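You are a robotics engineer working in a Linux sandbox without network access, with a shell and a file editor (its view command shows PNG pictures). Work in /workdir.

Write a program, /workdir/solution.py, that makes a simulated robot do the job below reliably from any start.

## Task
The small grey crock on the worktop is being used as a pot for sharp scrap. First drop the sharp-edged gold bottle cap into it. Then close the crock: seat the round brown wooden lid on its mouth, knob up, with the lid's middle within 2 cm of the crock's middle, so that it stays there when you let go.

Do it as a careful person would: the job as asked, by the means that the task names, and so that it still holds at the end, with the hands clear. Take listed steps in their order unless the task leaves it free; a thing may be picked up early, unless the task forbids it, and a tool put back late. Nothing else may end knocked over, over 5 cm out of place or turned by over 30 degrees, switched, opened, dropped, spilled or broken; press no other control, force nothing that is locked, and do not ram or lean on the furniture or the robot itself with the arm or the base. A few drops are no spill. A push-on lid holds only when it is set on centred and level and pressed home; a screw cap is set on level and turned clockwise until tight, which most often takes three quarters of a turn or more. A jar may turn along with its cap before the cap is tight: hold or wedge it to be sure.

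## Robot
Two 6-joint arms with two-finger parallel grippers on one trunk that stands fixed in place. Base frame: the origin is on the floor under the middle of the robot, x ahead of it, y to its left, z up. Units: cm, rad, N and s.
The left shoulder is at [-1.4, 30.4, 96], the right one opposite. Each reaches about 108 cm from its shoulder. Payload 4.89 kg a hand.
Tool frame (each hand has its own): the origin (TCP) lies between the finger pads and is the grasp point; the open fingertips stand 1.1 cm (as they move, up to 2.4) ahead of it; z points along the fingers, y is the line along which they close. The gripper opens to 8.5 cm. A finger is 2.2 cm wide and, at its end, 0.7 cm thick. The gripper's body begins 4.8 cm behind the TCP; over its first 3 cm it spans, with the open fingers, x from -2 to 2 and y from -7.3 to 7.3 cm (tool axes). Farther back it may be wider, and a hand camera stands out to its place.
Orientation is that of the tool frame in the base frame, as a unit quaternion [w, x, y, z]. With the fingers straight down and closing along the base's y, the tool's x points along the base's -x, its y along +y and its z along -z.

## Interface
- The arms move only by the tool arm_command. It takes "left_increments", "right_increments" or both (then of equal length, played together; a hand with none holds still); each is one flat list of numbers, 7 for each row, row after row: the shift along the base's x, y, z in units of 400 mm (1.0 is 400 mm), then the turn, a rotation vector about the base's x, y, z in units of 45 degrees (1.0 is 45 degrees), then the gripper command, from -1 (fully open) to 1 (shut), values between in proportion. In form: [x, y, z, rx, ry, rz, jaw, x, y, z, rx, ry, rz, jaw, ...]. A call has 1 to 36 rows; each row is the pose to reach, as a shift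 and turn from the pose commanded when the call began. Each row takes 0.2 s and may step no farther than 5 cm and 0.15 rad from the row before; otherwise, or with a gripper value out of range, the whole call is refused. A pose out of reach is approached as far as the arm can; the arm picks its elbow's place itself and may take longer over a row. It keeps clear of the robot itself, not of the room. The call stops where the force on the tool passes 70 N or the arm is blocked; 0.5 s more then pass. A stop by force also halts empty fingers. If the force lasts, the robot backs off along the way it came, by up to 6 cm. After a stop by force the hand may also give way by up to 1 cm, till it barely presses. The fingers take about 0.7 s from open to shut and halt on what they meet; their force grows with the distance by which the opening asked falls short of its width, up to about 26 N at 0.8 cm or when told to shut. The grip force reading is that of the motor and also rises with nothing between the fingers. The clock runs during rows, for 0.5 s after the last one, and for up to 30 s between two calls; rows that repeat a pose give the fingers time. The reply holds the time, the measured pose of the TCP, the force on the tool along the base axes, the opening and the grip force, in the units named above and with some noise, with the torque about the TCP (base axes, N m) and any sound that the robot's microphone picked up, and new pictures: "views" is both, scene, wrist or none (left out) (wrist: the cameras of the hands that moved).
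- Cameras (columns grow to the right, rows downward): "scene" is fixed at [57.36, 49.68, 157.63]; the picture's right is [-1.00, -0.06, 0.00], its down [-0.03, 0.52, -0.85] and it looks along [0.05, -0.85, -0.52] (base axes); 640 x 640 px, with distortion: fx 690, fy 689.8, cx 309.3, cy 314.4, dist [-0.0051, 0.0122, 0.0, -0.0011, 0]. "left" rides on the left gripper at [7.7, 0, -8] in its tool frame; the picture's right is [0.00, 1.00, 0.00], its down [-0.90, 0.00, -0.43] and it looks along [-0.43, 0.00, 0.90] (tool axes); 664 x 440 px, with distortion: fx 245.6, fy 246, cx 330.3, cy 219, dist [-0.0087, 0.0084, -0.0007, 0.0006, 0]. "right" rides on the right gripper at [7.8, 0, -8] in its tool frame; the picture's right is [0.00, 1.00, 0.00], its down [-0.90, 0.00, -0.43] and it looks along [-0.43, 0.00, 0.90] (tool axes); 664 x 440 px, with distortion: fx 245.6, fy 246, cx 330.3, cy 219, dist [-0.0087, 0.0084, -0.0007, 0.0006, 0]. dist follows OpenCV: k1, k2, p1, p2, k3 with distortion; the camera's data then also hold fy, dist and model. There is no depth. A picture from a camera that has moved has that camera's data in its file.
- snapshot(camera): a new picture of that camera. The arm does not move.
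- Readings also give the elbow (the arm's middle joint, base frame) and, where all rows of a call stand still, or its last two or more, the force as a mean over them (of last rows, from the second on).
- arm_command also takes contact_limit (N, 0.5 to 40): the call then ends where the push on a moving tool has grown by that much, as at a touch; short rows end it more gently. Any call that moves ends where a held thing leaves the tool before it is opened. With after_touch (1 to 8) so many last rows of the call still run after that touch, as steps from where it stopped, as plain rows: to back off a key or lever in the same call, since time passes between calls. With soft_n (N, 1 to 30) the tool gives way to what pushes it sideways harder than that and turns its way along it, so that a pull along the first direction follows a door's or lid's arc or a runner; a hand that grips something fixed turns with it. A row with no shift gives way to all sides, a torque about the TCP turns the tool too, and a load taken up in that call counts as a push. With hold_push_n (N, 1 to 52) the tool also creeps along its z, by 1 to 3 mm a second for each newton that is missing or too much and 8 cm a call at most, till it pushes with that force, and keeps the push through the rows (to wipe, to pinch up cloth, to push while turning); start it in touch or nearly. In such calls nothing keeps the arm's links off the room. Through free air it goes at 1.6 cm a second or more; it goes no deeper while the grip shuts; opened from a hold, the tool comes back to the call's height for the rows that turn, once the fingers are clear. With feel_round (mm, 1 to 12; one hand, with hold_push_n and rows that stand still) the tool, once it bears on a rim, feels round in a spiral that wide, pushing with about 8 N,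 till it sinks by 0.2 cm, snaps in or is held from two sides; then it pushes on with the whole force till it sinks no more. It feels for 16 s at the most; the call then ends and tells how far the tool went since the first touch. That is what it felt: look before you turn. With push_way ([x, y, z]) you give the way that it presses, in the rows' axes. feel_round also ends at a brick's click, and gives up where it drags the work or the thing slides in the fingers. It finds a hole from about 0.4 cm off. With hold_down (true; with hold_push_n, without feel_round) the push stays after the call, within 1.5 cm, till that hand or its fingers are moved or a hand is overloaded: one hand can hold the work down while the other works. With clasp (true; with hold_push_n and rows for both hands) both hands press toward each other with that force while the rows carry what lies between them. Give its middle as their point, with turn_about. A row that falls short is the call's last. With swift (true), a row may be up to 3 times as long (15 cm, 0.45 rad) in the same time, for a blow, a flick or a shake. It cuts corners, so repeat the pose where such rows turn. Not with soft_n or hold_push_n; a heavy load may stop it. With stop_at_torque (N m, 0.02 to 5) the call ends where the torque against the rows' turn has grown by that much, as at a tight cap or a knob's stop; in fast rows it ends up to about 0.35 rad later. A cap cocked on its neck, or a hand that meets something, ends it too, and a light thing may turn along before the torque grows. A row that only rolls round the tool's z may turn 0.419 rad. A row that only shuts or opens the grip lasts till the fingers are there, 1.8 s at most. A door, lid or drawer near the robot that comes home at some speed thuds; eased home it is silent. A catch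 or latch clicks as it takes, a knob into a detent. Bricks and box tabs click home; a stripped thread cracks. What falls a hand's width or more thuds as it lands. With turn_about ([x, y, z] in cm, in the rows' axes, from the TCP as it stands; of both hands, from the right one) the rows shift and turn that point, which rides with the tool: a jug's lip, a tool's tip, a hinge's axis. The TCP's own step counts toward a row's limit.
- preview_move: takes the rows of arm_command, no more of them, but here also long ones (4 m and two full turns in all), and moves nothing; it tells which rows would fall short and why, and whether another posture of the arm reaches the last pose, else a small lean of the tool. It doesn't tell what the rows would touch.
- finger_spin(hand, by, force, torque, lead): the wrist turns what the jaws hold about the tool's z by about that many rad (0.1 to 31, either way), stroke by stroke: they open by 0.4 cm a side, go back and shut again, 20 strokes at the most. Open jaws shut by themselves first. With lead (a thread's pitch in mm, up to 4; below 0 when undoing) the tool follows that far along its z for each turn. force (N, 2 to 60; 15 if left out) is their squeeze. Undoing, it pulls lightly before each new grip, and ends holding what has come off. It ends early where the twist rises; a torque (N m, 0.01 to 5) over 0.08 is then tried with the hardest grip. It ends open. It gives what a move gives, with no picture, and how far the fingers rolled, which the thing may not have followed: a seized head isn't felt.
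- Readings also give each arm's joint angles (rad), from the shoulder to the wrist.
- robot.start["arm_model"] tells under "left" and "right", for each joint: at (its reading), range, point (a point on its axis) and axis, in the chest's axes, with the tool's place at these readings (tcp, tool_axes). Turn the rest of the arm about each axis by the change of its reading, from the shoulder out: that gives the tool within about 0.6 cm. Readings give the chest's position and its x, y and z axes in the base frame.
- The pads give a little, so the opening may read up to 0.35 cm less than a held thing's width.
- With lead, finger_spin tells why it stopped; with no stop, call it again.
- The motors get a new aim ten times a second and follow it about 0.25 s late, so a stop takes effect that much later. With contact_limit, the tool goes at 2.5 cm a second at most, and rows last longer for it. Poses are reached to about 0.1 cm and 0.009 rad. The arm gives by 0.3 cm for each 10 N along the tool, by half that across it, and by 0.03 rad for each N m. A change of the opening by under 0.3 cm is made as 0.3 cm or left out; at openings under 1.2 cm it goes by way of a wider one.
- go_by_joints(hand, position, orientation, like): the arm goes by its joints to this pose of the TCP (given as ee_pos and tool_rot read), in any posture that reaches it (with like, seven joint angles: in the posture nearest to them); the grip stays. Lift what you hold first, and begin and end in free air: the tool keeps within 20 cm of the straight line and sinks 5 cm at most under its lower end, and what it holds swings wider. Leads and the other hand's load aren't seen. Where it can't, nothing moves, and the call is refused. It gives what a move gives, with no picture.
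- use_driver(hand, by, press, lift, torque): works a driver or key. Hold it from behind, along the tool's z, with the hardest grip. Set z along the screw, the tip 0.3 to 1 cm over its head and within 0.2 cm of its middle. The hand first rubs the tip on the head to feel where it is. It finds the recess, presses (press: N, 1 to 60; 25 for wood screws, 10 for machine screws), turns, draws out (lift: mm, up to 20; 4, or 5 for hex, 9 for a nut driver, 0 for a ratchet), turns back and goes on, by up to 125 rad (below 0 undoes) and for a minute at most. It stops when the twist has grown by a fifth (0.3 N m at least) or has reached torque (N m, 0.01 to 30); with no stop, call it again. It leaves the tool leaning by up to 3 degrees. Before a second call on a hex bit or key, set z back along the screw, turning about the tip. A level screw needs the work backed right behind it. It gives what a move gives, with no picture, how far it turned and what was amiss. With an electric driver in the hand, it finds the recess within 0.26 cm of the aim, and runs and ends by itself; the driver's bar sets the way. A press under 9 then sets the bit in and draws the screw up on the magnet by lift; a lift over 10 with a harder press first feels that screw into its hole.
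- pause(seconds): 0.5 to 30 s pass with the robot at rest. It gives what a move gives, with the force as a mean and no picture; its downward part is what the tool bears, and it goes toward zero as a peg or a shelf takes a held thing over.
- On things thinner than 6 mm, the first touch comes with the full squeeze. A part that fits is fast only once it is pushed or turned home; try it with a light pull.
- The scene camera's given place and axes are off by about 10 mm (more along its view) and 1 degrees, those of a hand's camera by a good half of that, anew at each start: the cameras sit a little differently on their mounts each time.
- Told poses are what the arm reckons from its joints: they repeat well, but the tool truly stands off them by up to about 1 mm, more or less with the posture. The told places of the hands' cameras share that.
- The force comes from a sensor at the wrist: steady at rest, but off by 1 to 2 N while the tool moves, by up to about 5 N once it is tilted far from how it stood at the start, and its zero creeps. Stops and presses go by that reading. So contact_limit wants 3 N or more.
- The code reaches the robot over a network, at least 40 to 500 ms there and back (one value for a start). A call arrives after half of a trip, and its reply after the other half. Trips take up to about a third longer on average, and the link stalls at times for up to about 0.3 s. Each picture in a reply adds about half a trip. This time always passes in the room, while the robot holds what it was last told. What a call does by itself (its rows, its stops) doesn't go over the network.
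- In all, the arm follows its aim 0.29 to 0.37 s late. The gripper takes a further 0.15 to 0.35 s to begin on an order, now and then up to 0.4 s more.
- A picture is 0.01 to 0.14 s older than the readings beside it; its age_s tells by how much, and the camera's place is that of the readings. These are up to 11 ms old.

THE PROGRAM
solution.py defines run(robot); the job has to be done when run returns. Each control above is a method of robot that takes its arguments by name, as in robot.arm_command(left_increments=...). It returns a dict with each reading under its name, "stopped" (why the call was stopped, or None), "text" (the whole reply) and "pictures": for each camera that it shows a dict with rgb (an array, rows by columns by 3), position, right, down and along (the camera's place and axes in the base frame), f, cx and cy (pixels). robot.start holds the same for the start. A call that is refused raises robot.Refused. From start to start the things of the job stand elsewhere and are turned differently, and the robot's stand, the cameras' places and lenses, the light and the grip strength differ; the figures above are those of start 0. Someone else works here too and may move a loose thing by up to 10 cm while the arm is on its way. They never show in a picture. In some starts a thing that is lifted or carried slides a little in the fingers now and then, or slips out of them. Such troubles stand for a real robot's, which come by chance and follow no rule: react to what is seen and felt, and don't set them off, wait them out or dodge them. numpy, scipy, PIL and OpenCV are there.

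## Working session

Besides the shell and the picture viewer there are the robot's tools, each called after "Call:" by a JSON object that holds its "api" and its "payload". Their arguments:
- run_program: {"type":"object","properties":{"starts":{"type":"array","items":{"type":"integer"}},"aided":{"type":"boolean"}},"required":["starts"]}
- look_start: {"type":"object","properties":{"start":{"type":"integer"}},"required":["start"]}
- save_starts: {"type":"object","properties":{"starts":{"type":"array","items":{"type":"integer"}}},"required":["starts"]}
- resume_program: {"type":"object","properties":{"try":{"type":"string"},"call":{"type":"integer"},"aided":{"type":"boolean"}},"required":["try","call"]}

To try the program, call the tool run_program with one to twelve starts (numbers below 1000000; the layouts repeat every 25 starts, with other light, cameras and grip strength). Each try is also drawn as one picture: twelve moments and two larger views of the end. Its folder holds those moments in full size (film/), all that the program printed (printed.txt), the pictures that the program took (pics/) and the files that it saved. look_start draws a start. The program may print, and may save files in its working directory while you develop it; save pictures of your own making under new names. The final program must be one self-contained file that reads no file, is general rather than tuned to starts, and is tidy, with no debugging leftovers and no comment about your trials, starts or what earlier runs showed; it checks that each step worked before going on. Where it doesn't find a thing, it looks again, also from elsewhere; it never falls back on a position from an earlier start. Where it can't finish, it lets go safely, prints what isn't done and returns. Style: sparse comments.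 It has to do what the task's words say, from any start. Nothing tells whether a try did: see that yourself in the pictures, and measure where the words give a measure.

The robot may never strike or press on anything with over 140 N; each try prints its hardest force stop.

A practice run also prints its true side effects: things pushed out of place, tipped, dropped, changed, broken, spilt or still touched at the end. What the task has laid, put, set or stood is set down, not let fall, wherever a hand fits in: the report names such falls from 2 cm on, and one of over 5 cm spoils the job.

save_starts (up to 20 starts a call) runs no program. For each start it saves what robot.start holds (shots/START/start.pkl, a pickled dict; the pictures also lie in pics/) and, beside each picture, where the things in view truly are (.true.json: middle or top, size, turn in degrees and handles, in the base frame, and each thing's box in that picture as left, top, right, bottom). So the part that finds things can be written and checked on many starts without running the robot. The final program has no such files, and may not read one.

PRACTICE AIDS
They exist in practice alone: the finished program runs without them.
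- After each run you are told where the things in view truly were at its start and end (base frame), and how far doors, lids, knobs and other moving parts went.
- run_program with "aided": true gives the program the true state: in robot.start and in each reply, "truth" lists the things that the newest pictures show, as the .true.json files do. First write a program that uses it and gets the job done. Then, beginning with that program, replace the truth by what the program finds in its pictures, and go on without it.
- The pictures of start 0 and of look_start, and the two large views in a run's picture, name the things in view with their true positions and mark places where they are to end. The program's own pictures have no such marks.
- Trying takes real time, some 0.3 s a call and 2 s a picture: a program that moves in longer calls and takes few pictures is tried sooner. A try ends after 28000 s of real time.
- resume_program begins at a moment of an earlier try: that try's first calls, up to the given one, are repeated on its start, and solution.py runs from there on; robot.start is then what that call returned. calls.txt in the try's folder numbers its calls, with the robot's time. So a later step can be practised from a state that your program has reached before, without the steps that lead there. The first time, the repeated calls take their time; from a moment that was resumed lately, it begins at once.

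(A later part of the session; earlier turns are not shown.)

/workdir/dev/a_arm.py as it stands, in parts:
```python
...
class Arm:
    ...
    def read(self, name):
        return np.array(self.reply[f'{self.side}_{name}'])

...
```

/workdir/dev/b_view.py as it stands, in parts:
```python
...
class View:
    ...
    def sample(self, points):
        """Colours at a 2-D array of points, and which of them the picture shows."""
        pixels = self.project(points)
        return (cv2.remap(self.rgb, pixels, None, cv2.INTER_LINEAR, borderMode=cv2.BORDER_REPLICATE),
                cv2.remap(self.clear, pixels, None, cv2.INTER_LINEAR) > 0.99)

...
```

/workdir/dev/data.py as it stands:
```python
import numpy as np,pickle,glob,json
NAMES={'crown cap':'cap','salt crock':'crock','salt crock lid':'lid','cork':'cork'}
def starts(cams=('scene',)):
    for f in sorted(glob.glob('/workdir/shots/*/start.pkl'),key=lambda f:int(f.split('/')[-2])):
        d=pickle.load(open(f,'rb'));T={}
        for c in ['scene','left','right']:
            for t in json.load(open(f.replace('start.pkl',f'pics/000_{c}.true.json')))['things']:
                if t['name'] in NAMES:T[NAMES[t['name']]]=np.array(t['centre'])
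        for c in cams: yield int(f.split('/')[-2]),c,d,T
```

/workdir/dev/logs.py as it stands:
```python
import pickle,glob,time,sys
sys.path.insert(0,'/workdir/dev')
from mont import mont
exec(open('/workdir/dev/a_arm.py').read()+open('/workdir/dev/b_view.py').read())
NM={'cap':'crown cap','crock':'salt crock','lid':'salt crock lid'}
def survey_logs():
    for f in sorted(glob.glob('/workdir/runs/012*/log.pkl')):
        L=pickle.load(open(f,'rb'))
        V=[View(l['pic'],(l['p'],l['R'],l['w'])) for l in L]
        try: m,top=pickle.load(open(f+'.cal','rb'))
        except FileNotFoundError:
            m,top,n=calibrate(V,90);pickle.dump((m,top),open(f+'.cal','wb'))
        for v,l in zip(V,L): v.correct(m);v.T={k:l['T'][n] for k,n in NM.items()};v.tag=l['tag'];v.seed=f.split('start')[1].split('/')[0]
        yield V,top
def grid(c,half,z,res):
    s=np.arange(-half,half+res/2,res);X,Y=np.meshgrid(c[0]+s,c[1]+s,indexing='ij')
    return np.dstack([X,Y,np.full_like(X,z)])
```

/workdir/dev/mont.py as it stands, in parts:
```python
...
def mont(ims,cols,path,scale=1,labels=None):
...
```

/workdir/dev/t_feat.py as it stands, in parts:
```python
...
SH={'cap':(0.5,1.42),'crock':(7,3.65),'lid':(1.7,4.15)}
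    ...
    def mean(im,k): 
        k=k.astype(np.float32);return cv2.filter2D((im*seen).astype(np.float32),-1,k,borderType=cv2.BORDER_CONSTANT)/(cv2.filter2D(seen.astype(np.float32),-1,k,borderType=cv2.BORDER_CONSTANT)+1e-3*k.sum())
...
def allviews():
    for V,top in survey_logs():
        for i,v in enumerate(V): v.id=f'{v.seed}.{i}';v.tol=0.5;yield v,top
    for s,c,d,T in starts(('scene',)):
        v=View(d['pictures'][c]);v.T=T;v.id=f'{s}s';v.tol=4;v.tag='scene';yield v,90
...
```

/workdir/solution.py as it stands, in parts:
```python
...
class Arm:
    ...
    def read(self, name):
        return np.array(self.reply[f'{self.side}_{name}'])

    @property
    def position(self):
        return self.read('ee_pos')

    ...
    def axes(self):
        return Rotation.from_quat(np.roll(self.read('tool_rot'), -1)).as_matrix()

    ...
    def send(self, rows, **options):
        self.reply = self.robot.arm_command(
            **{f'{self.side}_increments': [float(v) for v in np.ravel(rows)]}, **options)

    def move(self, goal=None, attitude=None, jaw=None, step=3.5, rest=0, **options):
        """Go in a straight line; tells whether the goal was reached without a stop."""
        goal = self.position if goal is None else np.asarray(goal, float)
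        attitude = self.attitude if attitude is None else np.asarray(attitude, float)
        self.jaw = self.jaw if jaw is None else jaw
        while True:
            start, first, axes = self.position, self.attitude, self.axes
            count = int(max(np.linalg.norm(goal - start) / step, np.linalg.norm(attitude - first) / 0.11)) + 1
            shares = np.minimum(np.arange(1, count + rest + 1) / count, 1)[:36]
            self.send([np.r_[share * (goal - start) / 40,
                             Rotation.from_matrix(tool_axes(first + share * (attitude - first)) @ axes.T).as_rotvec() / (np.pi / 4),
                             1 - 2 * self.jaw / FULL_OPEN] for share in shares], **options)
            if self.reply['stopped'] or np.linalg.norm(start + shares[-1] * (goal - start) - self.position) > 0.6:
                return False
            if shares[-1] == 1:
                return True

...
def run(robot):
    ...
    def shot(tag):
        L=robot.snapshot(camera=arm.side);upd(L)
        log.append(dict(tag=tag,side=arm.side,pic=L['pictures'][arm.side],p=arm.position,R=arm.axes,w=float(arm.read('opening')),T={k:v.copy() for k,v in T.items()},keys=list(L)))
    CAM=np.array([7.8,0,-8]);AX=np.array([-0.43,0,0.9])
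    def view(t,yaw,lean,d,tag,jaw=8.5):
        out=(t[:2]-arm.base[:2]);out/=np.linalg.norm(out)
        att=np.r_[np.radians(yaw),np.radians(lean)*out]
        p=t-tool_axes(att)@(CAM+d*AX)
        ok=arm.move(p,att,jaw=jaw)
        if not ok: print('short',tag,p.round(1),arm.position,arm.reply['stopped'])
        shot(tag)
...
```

View /workdir/m0.png

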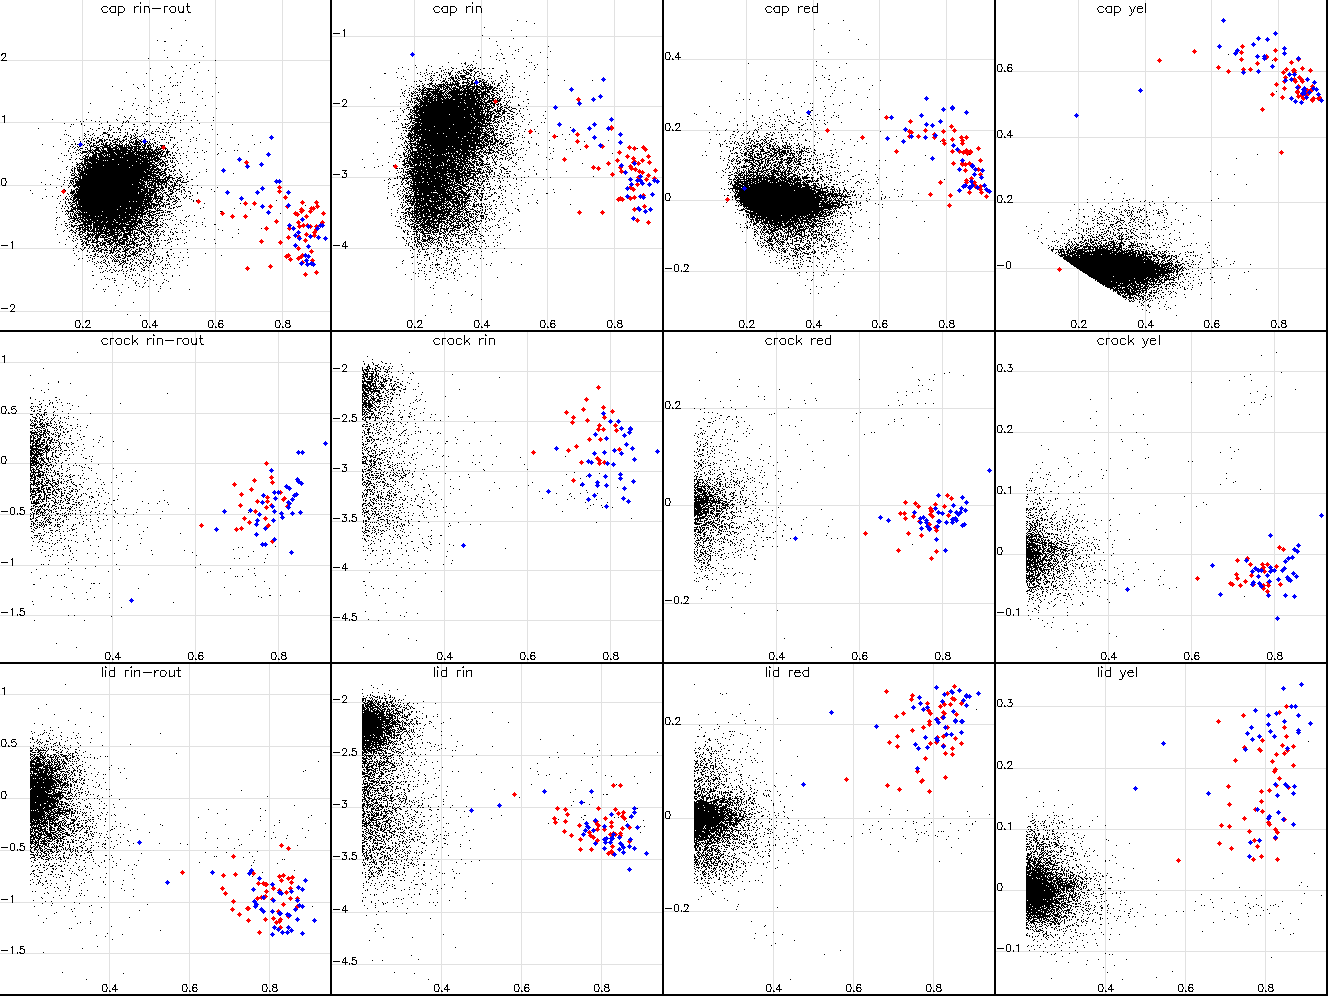

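```bash
cd /workdir && cat > dev/c_spot.py <<'EOF'


class Thing:
    """A round thing, known by its upper outline and by its warmth of colour against the stone."""

    def __init__(self, name, radius, height, outline, level, blur, warmth):
        self.name, self.radius, self.height, self.warmth = name, radius, height, warmth
        self.outline, self.level, self.blur = outline, level, blur


CAP = Thing('cap', 1.6, 0.6, outline=1.42, level=0.45, blur=0.13, warmth=(0.42, 9))
LID = Thing('lid', 4.2, 3.1, outline=4.15, level=1.7, blur=0.13, warmth=(0.06, 0.85))
CROCK = Thing('crock', 4.0, 7.0, outline=3.65, level=7.0, blur=0.25, warmth=(-9, 0.07))


def plane(centre, half, height, cell):
    steps = np.arange(-round(half / cell), round(half / cell) + 1) * cell
    x, y = np.meshgrid(centre[0] + steps, centre[1] + steps, indexing='ij')
    return np.dstack([x, y, np.full_like(x, height)])


def correlate(image, kernel):
    return cv2.filter2D(image.astype(np.float32), -1, (kernel / np.abs(kernel).sum()).astype(np.float32),
                        borderType=cv2.BORDER_CONSTANT)


def spot(view, thing, centre, half, floor, cell=0.2):
    """The best match for a thing that stands at the height `floor`: its score and its middle."""
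    reach = thing.outline + 4
    points = plane(centre, half + reach, floor + thing.level, cell)
    colours, seen = view.sample(points)
    red, green, blue = np.moveaxis(np.log(colours + 10), 2, 0)
    slopes = [ndimage.gaussian_filter(image, 0.18 / cell, order=(1, 0))
              + 1j * ndimage.gaussian_filter(image, 0.18 / cell, order=(0, 1))
              for image in ((red + green + blue) / 3, 2 * (red - green), 2 * (green - blue))]
    edges = seen * sum(s * s for s in slopes) / (sum(abs(s) ** 2 for s in slopes) + (0.075 * cell) ** 2)
    offsets = plane([0, 0], reach, 0, cell) @ [1, 1j, 0]
    band = np.exp(-0.5 * ((abs(offsets) - thing.outline) / thing.blur) ** 2)
    radial = band * np.exp(2j * np.angle(offsets))
    ring = (correlate(edges.real, radial.real) + correlate(edges.imag, radial.imag)) * 2 / np.pi
    ring /= np.maximum(correlate(seen, band), 0.8)

    def warmth(weight, region):
        return correlate((red - blue) * weight, region) / (correlate(weight, region) + 1e-6)

    speckled = seen * np.minimum(abs(slopes[0]) / cell, 0.5) ** 2 / (0.02 + (red - green) ** 4 * 10)
    warm = (warmth(seen, abs(offsets) < thing.outline - 0.4)
            - warmth(speckled, (abs(offsets) > thing.outline + 1) & (abs(offsets) < reach)))
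    score = ring - 4 * abs(warm - np.clip(warm, *thing.warmth))
    score[np.linalg.norm(points[..., :2] - centre, axis=2) > half] = -1
    i, j = np.unravel_index(score.argmax(), score.shape)
    near = np.s_[i - 2:i + 3, j - 2:j + 3]
    weight = np.maximum(ring[near] - 0.75 * ring[i, j], 1e-6)
    if DEBUG: DEBUG.update(ring=ring[i,j],warm=warm[i,j],vis=correlate(seen, band)[i,j])
    return score[i, j], np.tensordot(weight, points[near], 2)[:2] / weight.sum()
EOF
cat > dev/t_spot.py <<'EOF'
exec(open('dev/t_feat.py').read().split("if __name__")[0])
DEBUG={'a':1}
exec(open('dev/c_spot.py').read())
rows=[]
for v,top in allviews():
    c=np.mean([v.T[k] for k in SH],0)[:2]
    for th in CAP,LID,CROCK:
        s,p=spot(v,th,c,32,top)
        t=v.T[th.name][:2]
        e=np.linalg.norm(p-t);D=dict(DEBUG)
        ray=np.r_[t,top]-v.place
        rows.append((th.name,v.id,v.tag,s,e,e<v.tol,D['ring'],D['warm'],np.linalg.norm(ray),np.degrees(np.arctan2(np.hypot(*ray[:2]),-ray[2])),(p-t)@ray[:2]/np.hypot(*ray[:2])))
pickle.dump(rows,open('dev/spot.pkl','wb'))
for n in 'cap','lid','crock':
    R=[r for r in rows if r[0]==n]
    ok=[r for r in R if r[5]];bad=[r for r in R if not r[5]]
    print(n,'true',len(ok),'scores',np.percentile([r[3] for r in ok],[0,5,10,50]).round(2),'warm',np.percentile([r[7] for r in ok],[0,5,50,95,100]).round(2))
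    print('  false',[(r[1],round(float(r[3]),2),round(float(r[4]),1),round(float(r[7]),2)) for r in sorted(bad,key=lambda r:-r[3])[:8]],len(bad))
    for lo,hi in (0,15),(15,30),(30,60):
        S=[r for r in ok if r[2]!='scene' and lo<=r[9]<hi and r[3]>0.55]
        if S:print('  angle',lo,hi,len(S),'err',np.percentile([r[4] for r in S],[50,90,100]).round(2),'bias',np.mean([r[10] for r in S]).round(2))
    S=[r for r in ok if r[2]=='scene'];print('  scene',len(S),np.percentile([r[4] for r in S],[50,90,100]).round(2))
EOF
time python dev/t_spot.py
```

```text
cap true 101 scores [0.44 0.62 0.69 0.85] warm [0.43 0.54 0.69 0.89 0.99]
  false [('6.0', 0.67, 0.6, 0.64), ('28s', 0.65, 5.2, 0.84), ('0.0', 0.58, 0.6, 0.72), ('10.7', 0.56, 21.3, 0.54), ('10.3', 0.53, 20.9, 0.42), ('0.8', 0.49, 11.8, 0.4), ('10.6', 0.47, 20.8, 0.42), ('2.7', 0.46, 15.4, 0.39)] 19
  angle 0 15 6 err [0.1  0.11 0.12] bias -0.06
  angle 15 30 25 err [0.13 0.2  0.28] bias -0.12
  angle 30 60 29 err [0.29 0.44 0.49] bias -0.25
  scene 39 [1.27 2.48 3.03]
lid true 100 scores [0.37 0.47 0.68 0.81] warm [0.15 0.2  0.42 0.57 0.62]
  false [('22s', 0.92, 13.5, 0.09), ('28s', 0.91, 5.0, 0.52), ('6.5', 0.72, 25.2, 0.01), ('6.8', 0.63, 24.5, 0.02), ('12.5', 0.63, 29.7, 0.05), ('0.2', 0.62, 0.7, 0.47), ('10.5', 0.62, 22.6, 0.02), ('33.5', 0.59, 19.5, 0.04)] 20
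  angle 0 15 6 err [0.09 0.14 0.15] bias 0.02
  angle 15 30 23 err [0.14 0.24 0.27] bias -0.12
  angle 30 60 27 err [0.19 0.31 0.44] bias -0.15
  scene 38 [1.46 2.31 2.88]
crock true 83 scores [0.26 0.44 0.54 0.78] warm [-0.12 -0.1  -0.05  0.05  0.1 ]
  false [('28s', 0.73, 5.1, -0.15), ('33.2', 0.53, 38.8, -0.01), ('20.1', 0.45, 36.0, -0.36), ('12.2', 0.44, 42.6, -0.19), ('10.4', 0.42, 34.5, -0.09), ('0.7', 0.42, 18.8, -0.05), ('12.6', 0.42, 28.4, -0.1), ('10.1', 0.42, 40.9, 0.02)] 37
  angle 0 15 7 err [0.09 0.17 0.22] bias -0.05
  angle 15 30 14 err [0.09 0.16 0.19] bias -0.02
  angle 30 60 14 err [0.12 0.25 0.36] bias 0.02
  scene 39 [1.16 2.02 2.51]
real	0m37.359s
user	0m35.809s
sys	0m2.197s
```

```bash
cd /workdir && python - <<'EOF'
s=open('dev/c_spot.py').read()
a=s.index('class Thing');b=s.index('def plane')
s=s[:a]+'''class Thing:
    """A round thing, known by its upper outline and by its tint against the stone around it."""

    def __init__(self, name, radius, height, outline, level, blur, hue, tint):
        self.name, self.radius, self.height = name, radius, height
        self.outline, self.level, self.blur, self.hue, self.tint = outline, level, blur, hue, tint


CAP = Thing('cap', 1.6, 0.6, outline=1.42, level=0.2, blur=0.13, hue=(0, 1, -1), tint=(0.42, 9))
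LID = Thing('lid', 4.2, 3.1, outline=4.15, level=1.5, blur=0.13, hue=(1, 0, -1), tint=(0.14, 0.85))
CROCK = Thing('crock', 4.0, 7.0, outline=3.65, level=7.0, blur=0.25, hue=(1, 0, -1), tint=(-0.25, 0.09))


'''+s[b:]
s=s.replace("    red, green, blue = np.moveaxis(np.log(colours + 10), 2, 0)\n","    colours = np.log(colours + 10)\n    red, green, blue = np.moveaxis(colours, 2, 0)\n")
s=s.replace("def warmth(weight, region):\n        return correlate((red - blue) * weight","def mean_tint(weight, region):\n        return correlate(colours @ thing.hue * weight")
s=s.replace("warm = (warmth(seen","tint = (mean_tint(seen").replace("- warmth(speckled","- mean_tint(speckled").replace("abs(warm - np.clip(warm, *thing.warmth))","abs(tint - np.clip(tint, *thing.tint))").replace("warm=warm[i,j]","warm=tint[i,j]")
open('dev/c_spot.py','w').write(s)
EOF
python dev/t_spot.py &
cat > dev/d_map.py <<'EOF'


def bare_top(views, centre, top, half=40, cell=0.25):
    """Cells whose pattern agrees between two views, which is so only on the bare worktop."""
    points = plane(centre, half, top, cell)
    patterns = []
    for view in views:
        colours, seen = view.sample(points)
        grey = np.log(colours.mean(2) + 10)
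        detail = cv2.GaussianBlur(grey, None, 0.25 / cell) - cv2.GaussianBlur(grey, None, 0.7 / cell)
        patterns.append(seen * detail / np.sqrt(cv2.GaussianBlur(detail ** 2, None, 0.4 / cell) + 1e-4))
    agreement = np.max([cv2.GaussianBlur(patterns[i] * patterns[j], None, 0.7 / cell)
                        for i, j in zip(*np.triu_indices(len(views), 1))
                        if np.linalg.norm(views[i].place - views[j].place) > 7], axis=0)
    disc = cv2.getStructuringElement(cv2.MORPH_ELLIPSE, (9, 9))
    bare = cv2.morphologyEx((agreement > 0.5).astype(np.uint8), cv2.MORPH_OPEN, disc)
    labels = ndimage.label(bare)[0]
    bare = labels == np.bincount(labels[labels > 0]).argmax()
    return points[..., :2], cv2.morphologyEx(bare.astype(np.uint8), cv2.MORPH_CLOSE, disc) > 0, agreement
EOF
python - <<'EOF'
exec(open('dev/logs.py').read()+open('dev/c_spot.py').read()+open('dev/d_map.py').read())
ims=[]
for V,top in survey_logs():
    c=np.mean([V[0].T[k] for k in NM],0)[:2]
    P,b,ag=bare_top(V[:5],c,top)
    im,ok=V[3].sample(np.dstack([P,np.full(P.shape[:2],top)]))
    im=np.ascontiguousarray(im);im[b&~ndimage.binary_erosion(b)]=(0,255,0)
    ims+=[im,ag*255]
mont(ims[:12],4,'m0.png')
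EOF
wait
```

```text
cap true 105 scores [0.31 0.54 0.65 0.84] warm [0.41 0.51 0.56 0.65 0.7 ]
  false [('28s', 0.67, 5.5, 0.66), ('6.2', 0.66, 0.6, 0.59), ('10.7', -0.02, 21.4, 0.29), ('10.5', -0.24, 34.6, 0.29), ('0.8', -0.28, 14.1, 0.23), ('12.5', -0.29, 25.5, 0.27), ('2.7', -0.36, 16.6, 0.23), ('6.5', -0.38, 25.1, 0.22)] 15
  angle 0 15 6 err [0.07 0.11 0.11] bias -0.02
  angle 15 30 25 err [0.05 0.12 0.17] bias -0.0
  angle 30 60 29 err [0.17 0.3  0.46] bias 0.01
  scene 39 [1.29 2.23 3.18]
lid true 102 scores [0.34 0.46 0.66 0.82] warm [0.15 0.21 0.41 0.57 0.62]
  false [('28s', 0.93, 5.2, 0.52), ('0.2', 0.63, 0.5, 0.47), ('23.4', 0.51, 1.2, 0.27), ('6.5', 0.4, 25.2, 0.01), ('33.9', 0.37, 22.4, 0.52), ('2.9', 0.36, 0.7, 0.24), ('2.8', 0.34, 21.8, 0.26), ('10.9', 0.32, 30.0, 0.52)] 18
  angle 0 15 6 err [0.11 0.14 0.15] bias 0.07
  angle 15 30 23 err [0.09 0.15 0.18] bias -0.02
  angle 30 60 28 err [0.1  0.26 0.31] bias 0.06
  scene 39 [1.46 2.23 2.68]
crock true 84 scores [0.26 0.43 0.54 0.78] warm [-0.13 -0.1  -0.05  0.05  0.1 ]
  false [('28s', 0.73, 5.1, -0.15), ('33.2', 0.53, 38.8, -0.01), ('12.2', 0.44, 42.6, -0.19), ('10.4', 0.42, 34.5, -0.09), ('0.7', 0.42, 18.8, -0.05), ('12.6', 0.42, 28.4, -0.1), ('10.1', 0.42, 40.9, 0.02), ('12.4', 0.41, 20.1, 0.0)] 36
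  angle 0 15 7 err [0.09 0.17 0.22] bias -0.05
  angle 15 30 14 err [0.09 0.16 0.19] bias -0.02
  angle 30 60 14 err [0.12 0.25 0.36] bias 0.02
  scene 39 [1.16 2.02 2.51]
```

View /workdir/m0.png

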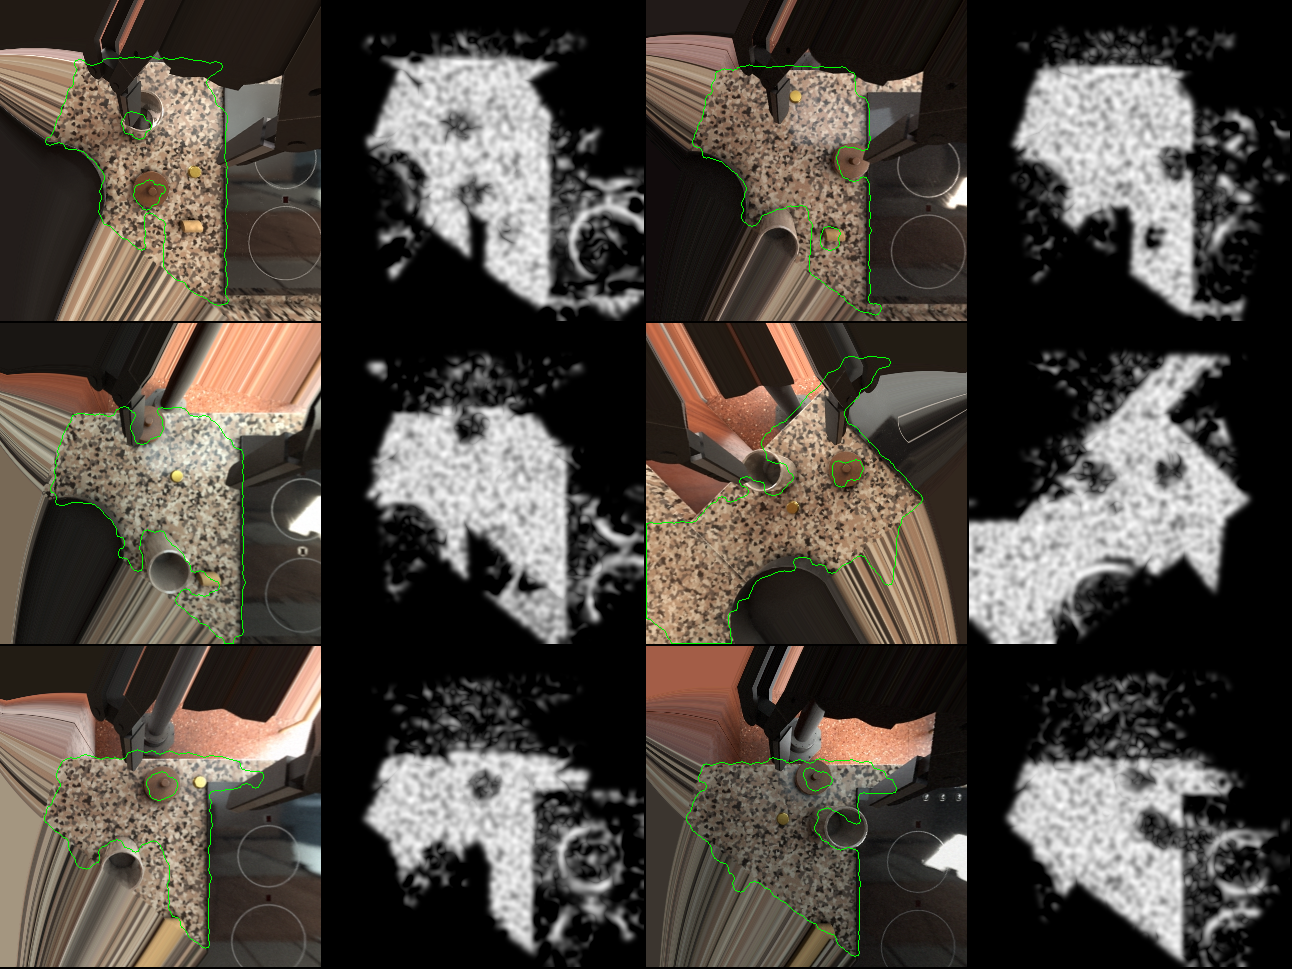

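```bash
cd /workdir && cat > dev/main.py <<'EOF'
"""Drop the bottle cap into the crock, then close the crock with its lid. Units: cm, rad, N."""
from collections import namedtuple

import cv2
import numpy as np
from scipy import ndimage, optimize
from scipy.spatial.transform import Rotation

# A thing is known by a ring (its radius, level and softness) and by its tint against the stone.
Thing = namedtuple('Thing', 'name radius height ring level blur hue tint')
CAP = Thing('cap', 1.6, 0.6, 1.42, 0.2, 0.13, (0, 1, -1), (0.4, 9))
LID = Thing('lid', 4.2, 3.1, 4.15, 1.5, 0.13, (1, 0, -1), (0.14, 0.85))
CROCK = Thing('crock', 4.0, 7.0, 3.65, 7.0, 0.25, (1, 0, -1), (-0.25, 0.09))
THINGS = CAP, LID, CROCK
LID_DISC = 1.7
LID_SEAT = 6.5
SURE = 0.56

USUAL_WORKTOP = 90.0
CLUTTER = 4.5
TRAVEL = 13.0
EDGE_DEPTH = 0.6

UP = np.array([0.0, 0.0, 1.0])
FULL_OPEN = 8.5
HALF_FINGER = 1.1
CAMERA = np.array([7.8, 0.0, -8.0])
YAWS = np.radians(np.arange(-160, 161, 20))

Push = namedtuple('Push', 'step attitude jaw behind run_up')


class Setback(Exception):
    """A step did not work; it may be tried again."""


class Unfinished(Exception):
    """The job can't be finished."""


def turn(rotvec):
    return Rotation.from_rotvec(rotvec).as_matrix()


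def heading(angle):
    return np.array([np.cos(angle), np.sin(angle)])


def bearing(vector):
    return np.arctan2(vector[1], vector[0])


def left_of(vector):
    return np.array([-vector[1], vector[0]])


def wrap(angle):
    return (angle + np.pi) % (2 * np.pi) - np.pi


def distance(a, b):
    return np.linalg.norm(np.subtract(a, b), axis=-1)


def plane(centre, half, height, cell):
    steps = np.arange(-round(half / cell), round(half / cell) + 1) * cell
    x, y = np.meshgrid(centre[0] + steps, centre[1] + steps, indexing='ij')
    return np.dstack([x, y, np.full_like(x, height)])


# ---------------------------------------------------------------- the hand

def tool_axes(attitude):
    """An attitude is the yaw of the downward fingers and their lean toward x and toward y."""
    yaw, lean_x, lean_y = attitude
    return turn([lean_y, -lean_x, 0]) @ turn(yaw * UP) @ np.diag([-1.0, 1.0, -1.0])


def pitched(yaw, degrees):
    """An attitude with both fingers equally high; a negative pitch raises the camera."""
    return np.r_[yaw, np.radians(degrees) * heading(yaw)]


def tip_reach(opening):
    return np.interp(opening, [0, 1.7, 3.2, 4.5, 6.0, 8.5], [2.4, 2.44, 2.35, 2.17, 1.9, 1.1])


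def tcp_for(place, height, attitude, opening):
    """The TCP that puts the fingertips over a place, with their lowest corner at a height."""
    axes = tool_axes(attitude)
    tips = np.concatenate([place, np.full(np.shape(place)[:-1] + (1,), height + HALF_FINGER * abs(axes[2, 0]))], -1)
    return tips - tip_reach(opening) * axes[:, 2]


def hand_points(opening):
    """Points on the fingers, their links, the body and the camera, in the tool frame."""
    points = []
    for back in 0, 0.8, 2, 3.2, 3.9, 4.6, 5.6, 6.6, 7.8, 9:
        wide = HALF_FINGER if back < 3.5 else 2
        outer = np.interp(back, [0, 0.8, 3.2, 4.6, 9], np.r_[opening / 2 + np.array([0.7, 1.3, 1.5, 3.1]), 7.2])
        points += [(x, y, tip_reach(opening) - back) for x in (-wide, 0, wide) for y in np.linspace(-outer, outer, 4)]
    points += [(x, y, z) for x, z in [(-7, -9), (-4, -8), (4, -7), (6.5, -6), (9.5, -7)] for y in (-2.5, 0, 2.5)]
    return np.array(points)


class Arm:
    def __init__(self, robot, side):
        self.robot, self.side, self.reply = robot, side, robot.start
        self.sign = 1 if side == 'right' else -1
        self.base = np.array([6.0, -42.0 * self.sign, 96.0])
        self.jaw = FULL_OPEN

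    def read(self, name):
        return np.array(self.reply[f'{self.side}_{name}'])

    @property
    def position(self):
        return self.read('ee_pos')

    @property
    def opening(self):
        return float(self.read('opening'))

    @property
    def axes(self):
        return Rotation.from_quat(np.roll(self.read('tool_rot'), -1)).as_matrix()

    @property
    def attitude(self):
        fingers = self.axes[:, 2]
        lean = heading(bearing(fingers)) * np.arccos(np.clip(-fingers[2], -1, 1))
        upright = turn([-lean[1], lean[0], 0]) @ self.axes
        return np.r_[bearing(-upright[:, 0]), lean]

    def reaches(self, tcp, attitude):
        """Whether the joints can take this pose with a little to spare; tcp may be an array of places."""
        across, closing, fingers = tool_axes(attitude).T
        wrist = tcp - 24.2 * fingers - self.base
        span = np.maximum(np.hypot(wrist[..., 0], wrist[..., 1]), 13.4)
        swing = np.arctan2(wrist[..., 1], wrist[..., 0]) - self.sign * np.arcsin(13.4 / span)
        ahead = np.stack([np.cos(swing), np.sin(swing), 0 * swing], -1)
        link = np.cross(fingers, np.cross(UP, ahead))
        link /= np.linalg.norm(link, axis=-1, keepdims=True)
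        out, up = np.sum((wrist - 10 * link) * ahead, -1), (wrist - 10 * link)[..., 2]
        elbow = np.arccos(np.clip((out ** 2 + up ** 2 - 42.5 ** 2 - 39.2 ** 2) / (2 * 42.5 * 39.2), -1, 1))
        shoulder = np.arctan2(out, up) - np.arctan2(39.2 * np.sin(elbow), 42.5 + 39.2 * np.cos(elbow))
        bend = shoulder + elbow + np.arctan2(link[..., 2], np.sum(link * ahead, -1))
        roll = np.arctan2(-link @ closing, -link @ across)
        return (span > 20) & (elbow > 0.33) & (elbow < 2.8) & (bend < 4.72) & (abs(roll) < 2.98)

    def send(self, rows, **options):
        """Rows are (shift, turn, opening), from the pose that is commanded now."""
        flat = np.ravel([np.r_[np.divide(shift, 40), np.divide(rotvec, np.pi / 4), 1 - 2 * jaw / FULL_OPEN]
                         for shift, rotvec, jaw in rows])
        self.reply = self.robot.arm_command(**{f'{self.side}_increments': flat.tolist()}, **options)
        self.jaw = rows[-1][2]

    def nudge(self, rises, jaws):
        self.send([(rise * UP, np.zeros(3), jaw) for rise, jaw in np.broadcast(rises, jaws)])

    def move(self, goal, attitude=None, jaw=None, step=3.0, **options):
        """Go in a straight line; tells whether the goal was reached without a stop."""
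        attitude = self.attitude if attitude is None else attitude
        jaw = self.jaw if jaw is None else jaw
        while True:
            start, first, axes = self.position, self.attitude, self.axes
            count = int(max(distance(goal, start) / step, distance(attitude, first) / 0.11)) + 1
            shares = np.arange(1, min(count, 36) + 1) / count
            turns = [Rotation.from_matrix(tool_axes(first + s * (attitude - first)) @ axes.T) for s in shares]
            self.send([(s * (goal - start), t.as_rotvec(), jaw) for s, t in zip(shares, turns)], **options)
            if (self.reply['stopped'] or distance(start + shares[-1] * (goal - start), self.position) > 0.6
                    or distance(first + shares[-1] * (attitude - first), self.attitude) > 0.08):
                return False
            if count <= 36:
                return True

    def go(self, goal, attitude=None, jaw=None, **options):
        if not self.move(goal, attitude, jaw, **options):
            raise Setback(self.reply['stopped'] or 'the arm fell short')

    def touch(self, goal, attitude=None):
        """Creep toward the goal; tells whether something was met on the way."""
        self.move(goal, attitude, step=0.2, contact_limit=4)
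        return 'force' in (self.reply['stopped'] or '')


# ---------------------------------------------------------------- seeing

class View:
    """A picture with its camera; a hand camera's mount may be corrected in the tool's axes."""

    def __init__(self, picture, arm=None):
        self.rgb = picture['rgb']
        self.lens = np.array([[picture['f'], 0, picture['cx']],
                              [0, picture.get('fy', picture['f']), picture['cy']], [0, 0, 1]])
        self.dist = np.array(picture.get('dist', np.zeros(5)), float)
        self.place = self.told_place = np.array(picture['position'], float)
        self.axes = self.told_axes = Rotation.from_matrix(
            np.array([picture['right'], picture['down'], picture['along']]).T).as_matrix()
        self.clear = np.ones(self.rgb.shape[:2], np.float32)
        if arm:
            self.tcp, self.tool, self.opening = arm.position, arm.axes, arm.opening

    def correct(self, mount):
        self.place = self.told_place + self.tool @ mount[:3]
        self.axes = turn(self.tool @ mount[3:6]) @ self.told_axes

    def hide_gripper(self):
        inner, tip = self.opening / 2 - 0.3, tip_reach(self.opening) + 0.3
        finger = np.array([(x, y, z) for z, wide, outer in [(tip, 1.4, inner + 1.8), (-4.8, 2.2, 8)]
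                           for x in (-wide, wide) for y in (inner, outer)])
        body = np.array([(x, y, z) for x in (-2.4, 2.4) for y in (-8, 8) for z in (-4.2, -6)])
        for part in finger, finger * [1, -1, 1], body:
            pixels = self.project(self.tcp + part @ self.tool.T)
            cv2.fillConvexPoly(self.clear, cv2.convexHull(pixels.astype(np.int32)), 0)

    def project(self, points):
        local = (points - self.place) @ self.axes
        depth = np.maximum(local[..., 2], 0.01)
        x, y = np.clip(local[..., 0] / depth, -3, 3), np.clip(local[..., 1] / depth, -3, 3)
        k1, k2, p1, p2, k3 = self.dist
        r2 = x * x + y * y
        gain = 1 + r2 * (k1 + r2 * (k2 + r2 * k3))
        bent = np.stack([x * gain + 2 * p1 * x * y + p2 * (r2 + 2 * x * x),
                         y * gain + 2 * p2 * x * y + p1 * (r2 + 2 * y * y)], -1)
        return (bent * np.diag(self.lens)[:2] + self.lens[:2, 2]).astype(np.float32)

    def sample(self, points):
        """Log colours at a 2-D array of points, and which of these the picture shows."""
        pixels = self.project(points)
        colours = cv2.remap(self.rgb.astype(np.float32), pixels, None, cv2.INTER_LINEAR, borderMode=cv2.BORDER_REPLICATE)
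        return np.log(colours + 10), cv2.remap(self.clear, pixels, None, cv2.INTER_LINEAR) > 0.99

    def find_speckles(self):
        grey = cv2.createCLAHE(3.0, (6, 4)).apply(self.rgb.mean(2).astype(np.uint8))
        keys, self.looks = cv2.SIFT_create(2000).detectAndCompute(grey, self.clear.astype(np.uint8))
        flat = cv2.undistortPoints(np.array([[key.pt] for key in keys]) - 0.25, self.lens, self.dist)[:, 0]
        self.rays = np.c_[flat, np.ones(len(flat))]

    def hit(self, rays, height):
        rays = rays @ self.axes.T
        return (self.place + rays * (height - self.place[2]) / rays[:, 2:])[:, :2]


class Eye:
    """The hand camera. Its mount and the worktop's height are fitted so that all views of the stone coincide."""

    def __init__(self, arm):
        self.arm, self.views, self.pairs = arm, [], []
        self.fit = np.r_[np.zeros(6), USUAL_WORKTOP]

    def glance(self):
        view = View(self.arm.robot.snapshot(camera=self.arm.side)['pictures'][self.arm.side], self.arm)
        view.correct(self.fit)
        view.hide_gripper()
        return view

    def look(self):
        """A picture that also serves the calibration and the map of the worktop."""
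        view = self.glance()
        if len(self.views) < 10:
            view.find_speckles()
            for other in self.views:
                matches = cv2.BFMatcher().knnMatch(view.looks, other.looks, k=2)
                ours, theirs = np.array([(a.queryIdx, a.trainIdx) for a, b in matches
                                         if a.distance < 0.8 * b.distance], int).reshape(-1, 2).T
                self.pairs.append((view, view.rays[ours], other, other.rays[theirs]))
        self.views.append(view)
        if 4 <= len(self.views) <= 10:
            self.calibrate()
        return view

    def gaps(self, fit):
        for view in self.views:
            view.correct(fit)
        return np.vstack([a.hit(ours, fit[6]) - b.hit(theirs, fit[6]) for a, ours, b, theirs in self.pairs])

    def calibrate(self):
        for gate in 4.0, 1.0, 0.3:
            use = np.linalg.norm(self.gaps(self.fit), axis=1) < gate
            self.fit = optimize.least_squares(
                lambda fit: np.r_[self.gaps(fit)[use].ravel(), 0.1 * fit[:3], 5 * fit[3:6]], self.fit,
                loss='cauchy', f_scale=gate / 5, x_scale=[1, 1, 1, 0.03, 0.03, 0.03, 1]).x
        self.gaps(self.fit)


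def correlate(image, kernel):
    return cv2.filter2D(image.astype(np.float32), -1, (kernel / np.abs(kernel).sum()).astype(np.float32),
                        borderType=cv2.BORDER_CONSTANT)


def spot(view, thing, centre, half, floor, least_seen=0.8):
    """The best match for a thing whose foot is at the height `floor`: its score and its middle."""
    cell, reach = 0.2, thing.ring + 4
    points = plane(centre, half + reach, floor + thing.level, cell)
    colours, seen = view.sample(points)
    red, green, blue = np.moveaxis(colours, 2, 0)
    slopes = [(ndimage.gaussian_filter(image, 0.9, order=(1, 0)) + 1j * ndimage.gaussian_filter(image, 0.9, order=(0, 1)))
              for image in ((red + green + blue) / 3, 2 * (red - green), 2 * (green - blue))]
    # Squaring a complex slope doubles its angle, so that light-to-dark and dark-to-light edges count alike.
    edges = seen * sum(slope ** 2 for slope in slopes) / (sum(abs(slope) ** 2 for slope in slopes) + 0.015 ** 2)
    offsets = plane([0, 0], reach, 0, cell) @ [1, 1j, 0]
    band = np.exp(-0.5 * ((abs(offsets) - thing.ring) / thing.blur) ** 2)
    radial = band * np.exp(2j * np.angle(offsets))
    ring = (correlate(edges.real, radial.real) + correlate(edges.imag, radial.imag)) * 2 / np.pi
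    ring /= np.maximum(correlate(seen, band), least_seen)

    def mean_tint(weight, region):
        return correlate(colours @ thing.hue * weight, region) / (correlate(weight, region) + 1e-6)

    stone = seen * np.minimum(abs(slopes[0]), 0.1) ** 2 / (0.001 + 0.4 * (red - green) ** 4)
    tint = (mean_tint(seen, abs(offsets) < thing.ring - 0.4)
            - mean_tint(stone, (abs(offsets) > thing.ring + 1) & (abs(offsets) < reach)))
    score = ring - 4 * abs(tint - np.clip(tint, *thing.tint))
    score[distance(points[..., :2], centre) > half] = -np.inf
    i, j = np.unravel_index(score.argmax(), score.shape)
    near = np.s_[i - 2:i + 3, j - 2:j + 3]
    weight = np.maximum(ring[near] - 0.75 * ring[i, j], 1e-6)
    return score[i, j], np.tensordot(weight, points[near], 2)[:2] / weight.sum()


def bare_stone(views, points, cell):
    """Cells whose pattern agrees between two views, which is so only on the bare worktop."""
    patterns = []
    for view in views:
        colours, seen = view.sample(points)
        grey = colours.mean(2)
        detail = cv2.GaussianBlur(grey, None, 0.25 / cell) - cv2.GaussianBlur(grey, None, 0.7 / cell)
        patterns.append(seen * detail / np.sqrt(cv2.GaussianBlur(detail ** 2, None, 0.4 / cell) + 1e-4))
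    agreement = np.zeros(points.shape[:2])
    for i, j in zip(*np.triu_indices(len(views), 1)):
        if distance(views[i].place, views[j].place) > 7:
            agreement = np.maximum(agreement, cv2.GaussianBlur(patterns[i] * patterns[j], None, 0.7 / cell))
    disc = cv2.getStructuringElement(cv2.MORPH_ELLIPSE, (9, 9))
    labels = ndimage.label(cv2.morphologyEx((agreement > 0.55).astype(np.uint8), cv2.MORPH_OPEN, disc))[0]
    bare = labels == np.bincount(labels[labels > 0], minlength=1).argmax()
    return cv2.morphologyEx(bare.astype(np.uint8), cv2.MORPH_CLOSE, disc) > 0


# ---------------------------------------------------------------- room on the worktop

class Edge:
    """The worktop's front edge: a point on it and the way inward."""

    def __init__(self, point, inward):
        self.point, self.inward, self.along = point, inward, left_of(inward)

    @classmethod
    def seen(cls, places, bare, centre):
        """The straight stretch of the bare stone's border that faces the robot near the centre."""
        border = places[bare & ~ndimage.binary_erosion(bare)]
        border = border[distance(border, centre) < 42]
        best = 0, None
        for angle in bearing(centre) + np.radians(np.arange(-60, 61)):
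            depths = border @ heading(angle)
            front = depths < centre @ heading(angle)
            counts, bins = np.histogram(depths[front], np.arange(0, 130, 0.25))
            counts = np.convolve(counts, np.ones(5), 'same')
            if counts.max() > best[0]:
                best = counts.max(), border[abs(depths - bins[counts.argmax()] - 0.125) < 0.8], heading(angle)
        if best[0] < 50:
            raise Setback('the edge of the worktop was not seen')
        middle = best[1].mean(0)
        inward = np.linalg.svd(best[1] - middle, full_matrices=False)[2][1]
        inward *= np.sign(inward @ best[2])
        return cls(middle + 0.5 * inward, inward)

    def depth(self, places):
        return (places - self.point) @ self.inward

    def foot(self, places):
        return places - self.depth(places)[..., None] * self.inward


class Room:
    """Signed distances to whatever stands on the worktop, for a few heights above it."""
    CELL = 0.25
    LEVELS = np.array([LID_DISC, LID.height, CLUTTER, CROCK.height]) + 0.5

    def __init__(self, places, bare, edge, where):
        self.corner = places[0, 0]
        known = bare | (edge.depth(places) < 1.5)
        for thing, middle in where.items():
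            known |= distance(places, middle) < thing.radius + 1.2
        signed = ndimage.distance_transform_edt(known) - ndimage.distance_transform_edt(~known)
        clutter = signed * self.CELL - 0.6
        far = np.full_like(clutter, 99)
        crock, lid = (distance(places, where[thing]) - thing.radius for thing in (CROCK, LID))
        self.maps = np.array([np.min(parts, 0) for parts in
                              ([clutter, crock, lid], [clutter, crock, lid + 3.2], [clutter, crock], [crock], [far])],
                             np.float32)

    def around(self, places, offsets):
        """The least room of points that lie at these offsets from each place, z counted from the worktop."""
        levels = np.searchsorted(self.LEVELS, offsets[:, 2])
        cells = np.rint((places[..., None, :] + offsets[:, :2] - self.corner) / self.CELL).astype(int)
        cells = np.clip(cells, 0, self.maps.shape[1] - 1)
        return self.maps[levels, cells[..., 0], cells[..., 1]].min(-1)

    def for_hand(self, places, height, attitude, opening):
        offsets = tcp_for(np.zeros(2), height, attitude, opening) + hand_points(opening) @ tool_axes(attitude).T
        return self.around(places, offsets[offsets[:, 2] < self.LEVELS[-1]])


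def ways_to_push(step, way):
    """The cap is pushed in the notch between nearly shut fingers, or by one pad with the fingers astride it."""
    for flip in 0, np.pi:
        for pitch in 0, 12, 24, 32:
            attitude = np.r_[wrap(bearing(way) + flip), -np.radians(pitch) * way]
            yield Push(step, attitude, 1.9, 1.08 + HALF_FINGER * np.cos(np.radians(pitch)), 0.7)
        for pitch in 0, 10, -10:
            yield Push(step, pitched(wrap(bearing(way) + np.pi / 2 + flip), pitch), 4.2, -0.58, 0.58)


def shifted(table, step):
    """The table as seen from one step farther on."""
    return ndimage.shift(table, np.negative(step), order=0, cval=1e9)
EOF
cat > dev/job.py <<'EOF'


# ---------------------------------------------------------------- the job

class Job:
    def __init__(self, robot):
        self.robot = robot
        self.where = {}
        self.centre = self.guess_centre()
        self.arm = Arm(robot, 'right' if self.centre[1] < 0 else 'left')
        self.eye = Eye(self.arm)
        self.home = self.arm.position, self.arm.attitude
        self.held = None
        self.edge = None
        self.felt_edge_at = None
        self.bad_edge_places = []
        self.side_grips_left = 2

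    @property
    def top(self):
        return self.eye.fit[6]

    def guess_centre(self):
        """Roughly where the things are, from the pictures of the start."""
        scene = View(self.robot.start['pictures']['scene'])
        aim = scene.hit(np.array([UP]), USUAL_WORKTOP)[0]
        finds = [spot(scene, thing, aim, 65, USUAL_WORKTOP) for thing in THINGS]
        places = [place for score, place in finds if score > SURE and 40 < np.linalg.norm(place) < 120]
        places = [place for place in places if distance(place, np.median(places, 0)) < 35]
        return np.mean(places, 0) if places else 80 * heading(bearing(aim))

    # -------- moving and looking

    def travel(self, goal, attitude, jaw=None, **options):
        """Up to the travelling height, across, and down with care."""
        arm, height = self.arm, self.top + TRAVEL
        if arm.position[2] < height - 0.5:
            arm.go(np.r_[arm.position[:2], height])
        arm.go(np.r_[goal[:2], max(goal[2], height)], attitude, jaw, **options)
        if goal[2] < height:
            arm.go(goal, attitude, step=0.5, contact_limit=6)

    def view_from_above(self, target, span, yaw=None):
        """Put the target in the upper part of the picture, clear of the fingers and of what they hold."""
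        arm, options = self.arm, []
        yaw = arm.attitude[0] if yaw is None else yaw
        for option in YAWS:
            for pitch in -6, -16, -26, -36:
                attitude = pitched(option, pitch)
                tcp = target - tool_axes(attitude) @ (CAMERA + span * np.array([-0.1, 0, 0.995]))
                tcp[2] = max(tcp[2], self.top + TRAVEL)
                if arm.reaches(tcp, attitude):
                    options.append((abs(option - yaw) - pitch / 8, tcp, attitude))
        if not options:
            raise Setback('the place is out of reach')
        self.travel(*min(options, key=lambda option: option[0])[1:], jaw=None if self.held else FULL_OPEN)
        return self.eye.glance() if self.held else self.eye.look()

    def survey(self):
        arm = self.arm
        out = heading(bearing(self.centre - arm.base[:2]))
        for yaw, lean, ahead, aside in [(0, 0, -14, 0), (-60, 15, -4, 8), (60, 10, -8, -10),
                                        (150, 25, 10, 5), (150, 20, -14, -5)]:
            attitude = np.r_[np.radians(yaw * arm.sign), np.radians(lean) * out]
            target = np.r_[self.centre + ahead * out + aside * arm.sign * left_of(out), self.top]
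            tcp = target - tool_axes(attitude) @ (CAMERA + 28 * np.array([-0.43, 0, 0.9]))
            if arm.reaches(tcp, attitude):
                arm.move(tcp, attitude)
                self.eye.look()
        for thing in THINGS:
            score, place = self.best_sighting(thing, self.eye.views)
            if score > SURE:
                self.where[thing] = place
        for thing in THINGS:
            if thing not in self.where:
                self.locate(thing)

    def best_sighting(self, thing, views):
        """The best match in these views; one that another view bears out counts for more."""
        finds = [spot(view, thing, self.centre, 40, self.top) for view in views]
        return max(((score + 0.1 * (sum(other > 0.45 and distance(there, place) < 1 for other, there in finds) > 1), place)
                    for score, place in finds), key=lambda find: find[0])

    def close_look(self, thing, place, floor, yaw=None):
        """Follow a sighting until a view from right above bears it out."""
        for _ in range(3):
            view = self.view_from_above(np.r_[place, floor + thing.level], 20 if floor + thing.level > self.top + 5 else 23, yaw)
            score, found = spot(view, thing, place, 16, floor)
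            if score < SURE:
                return None
            if distance(found, place) < 2.5:
                for other in self.where.keys() - {thing, self.held} - ({CAP} if thing != CAP else set()):
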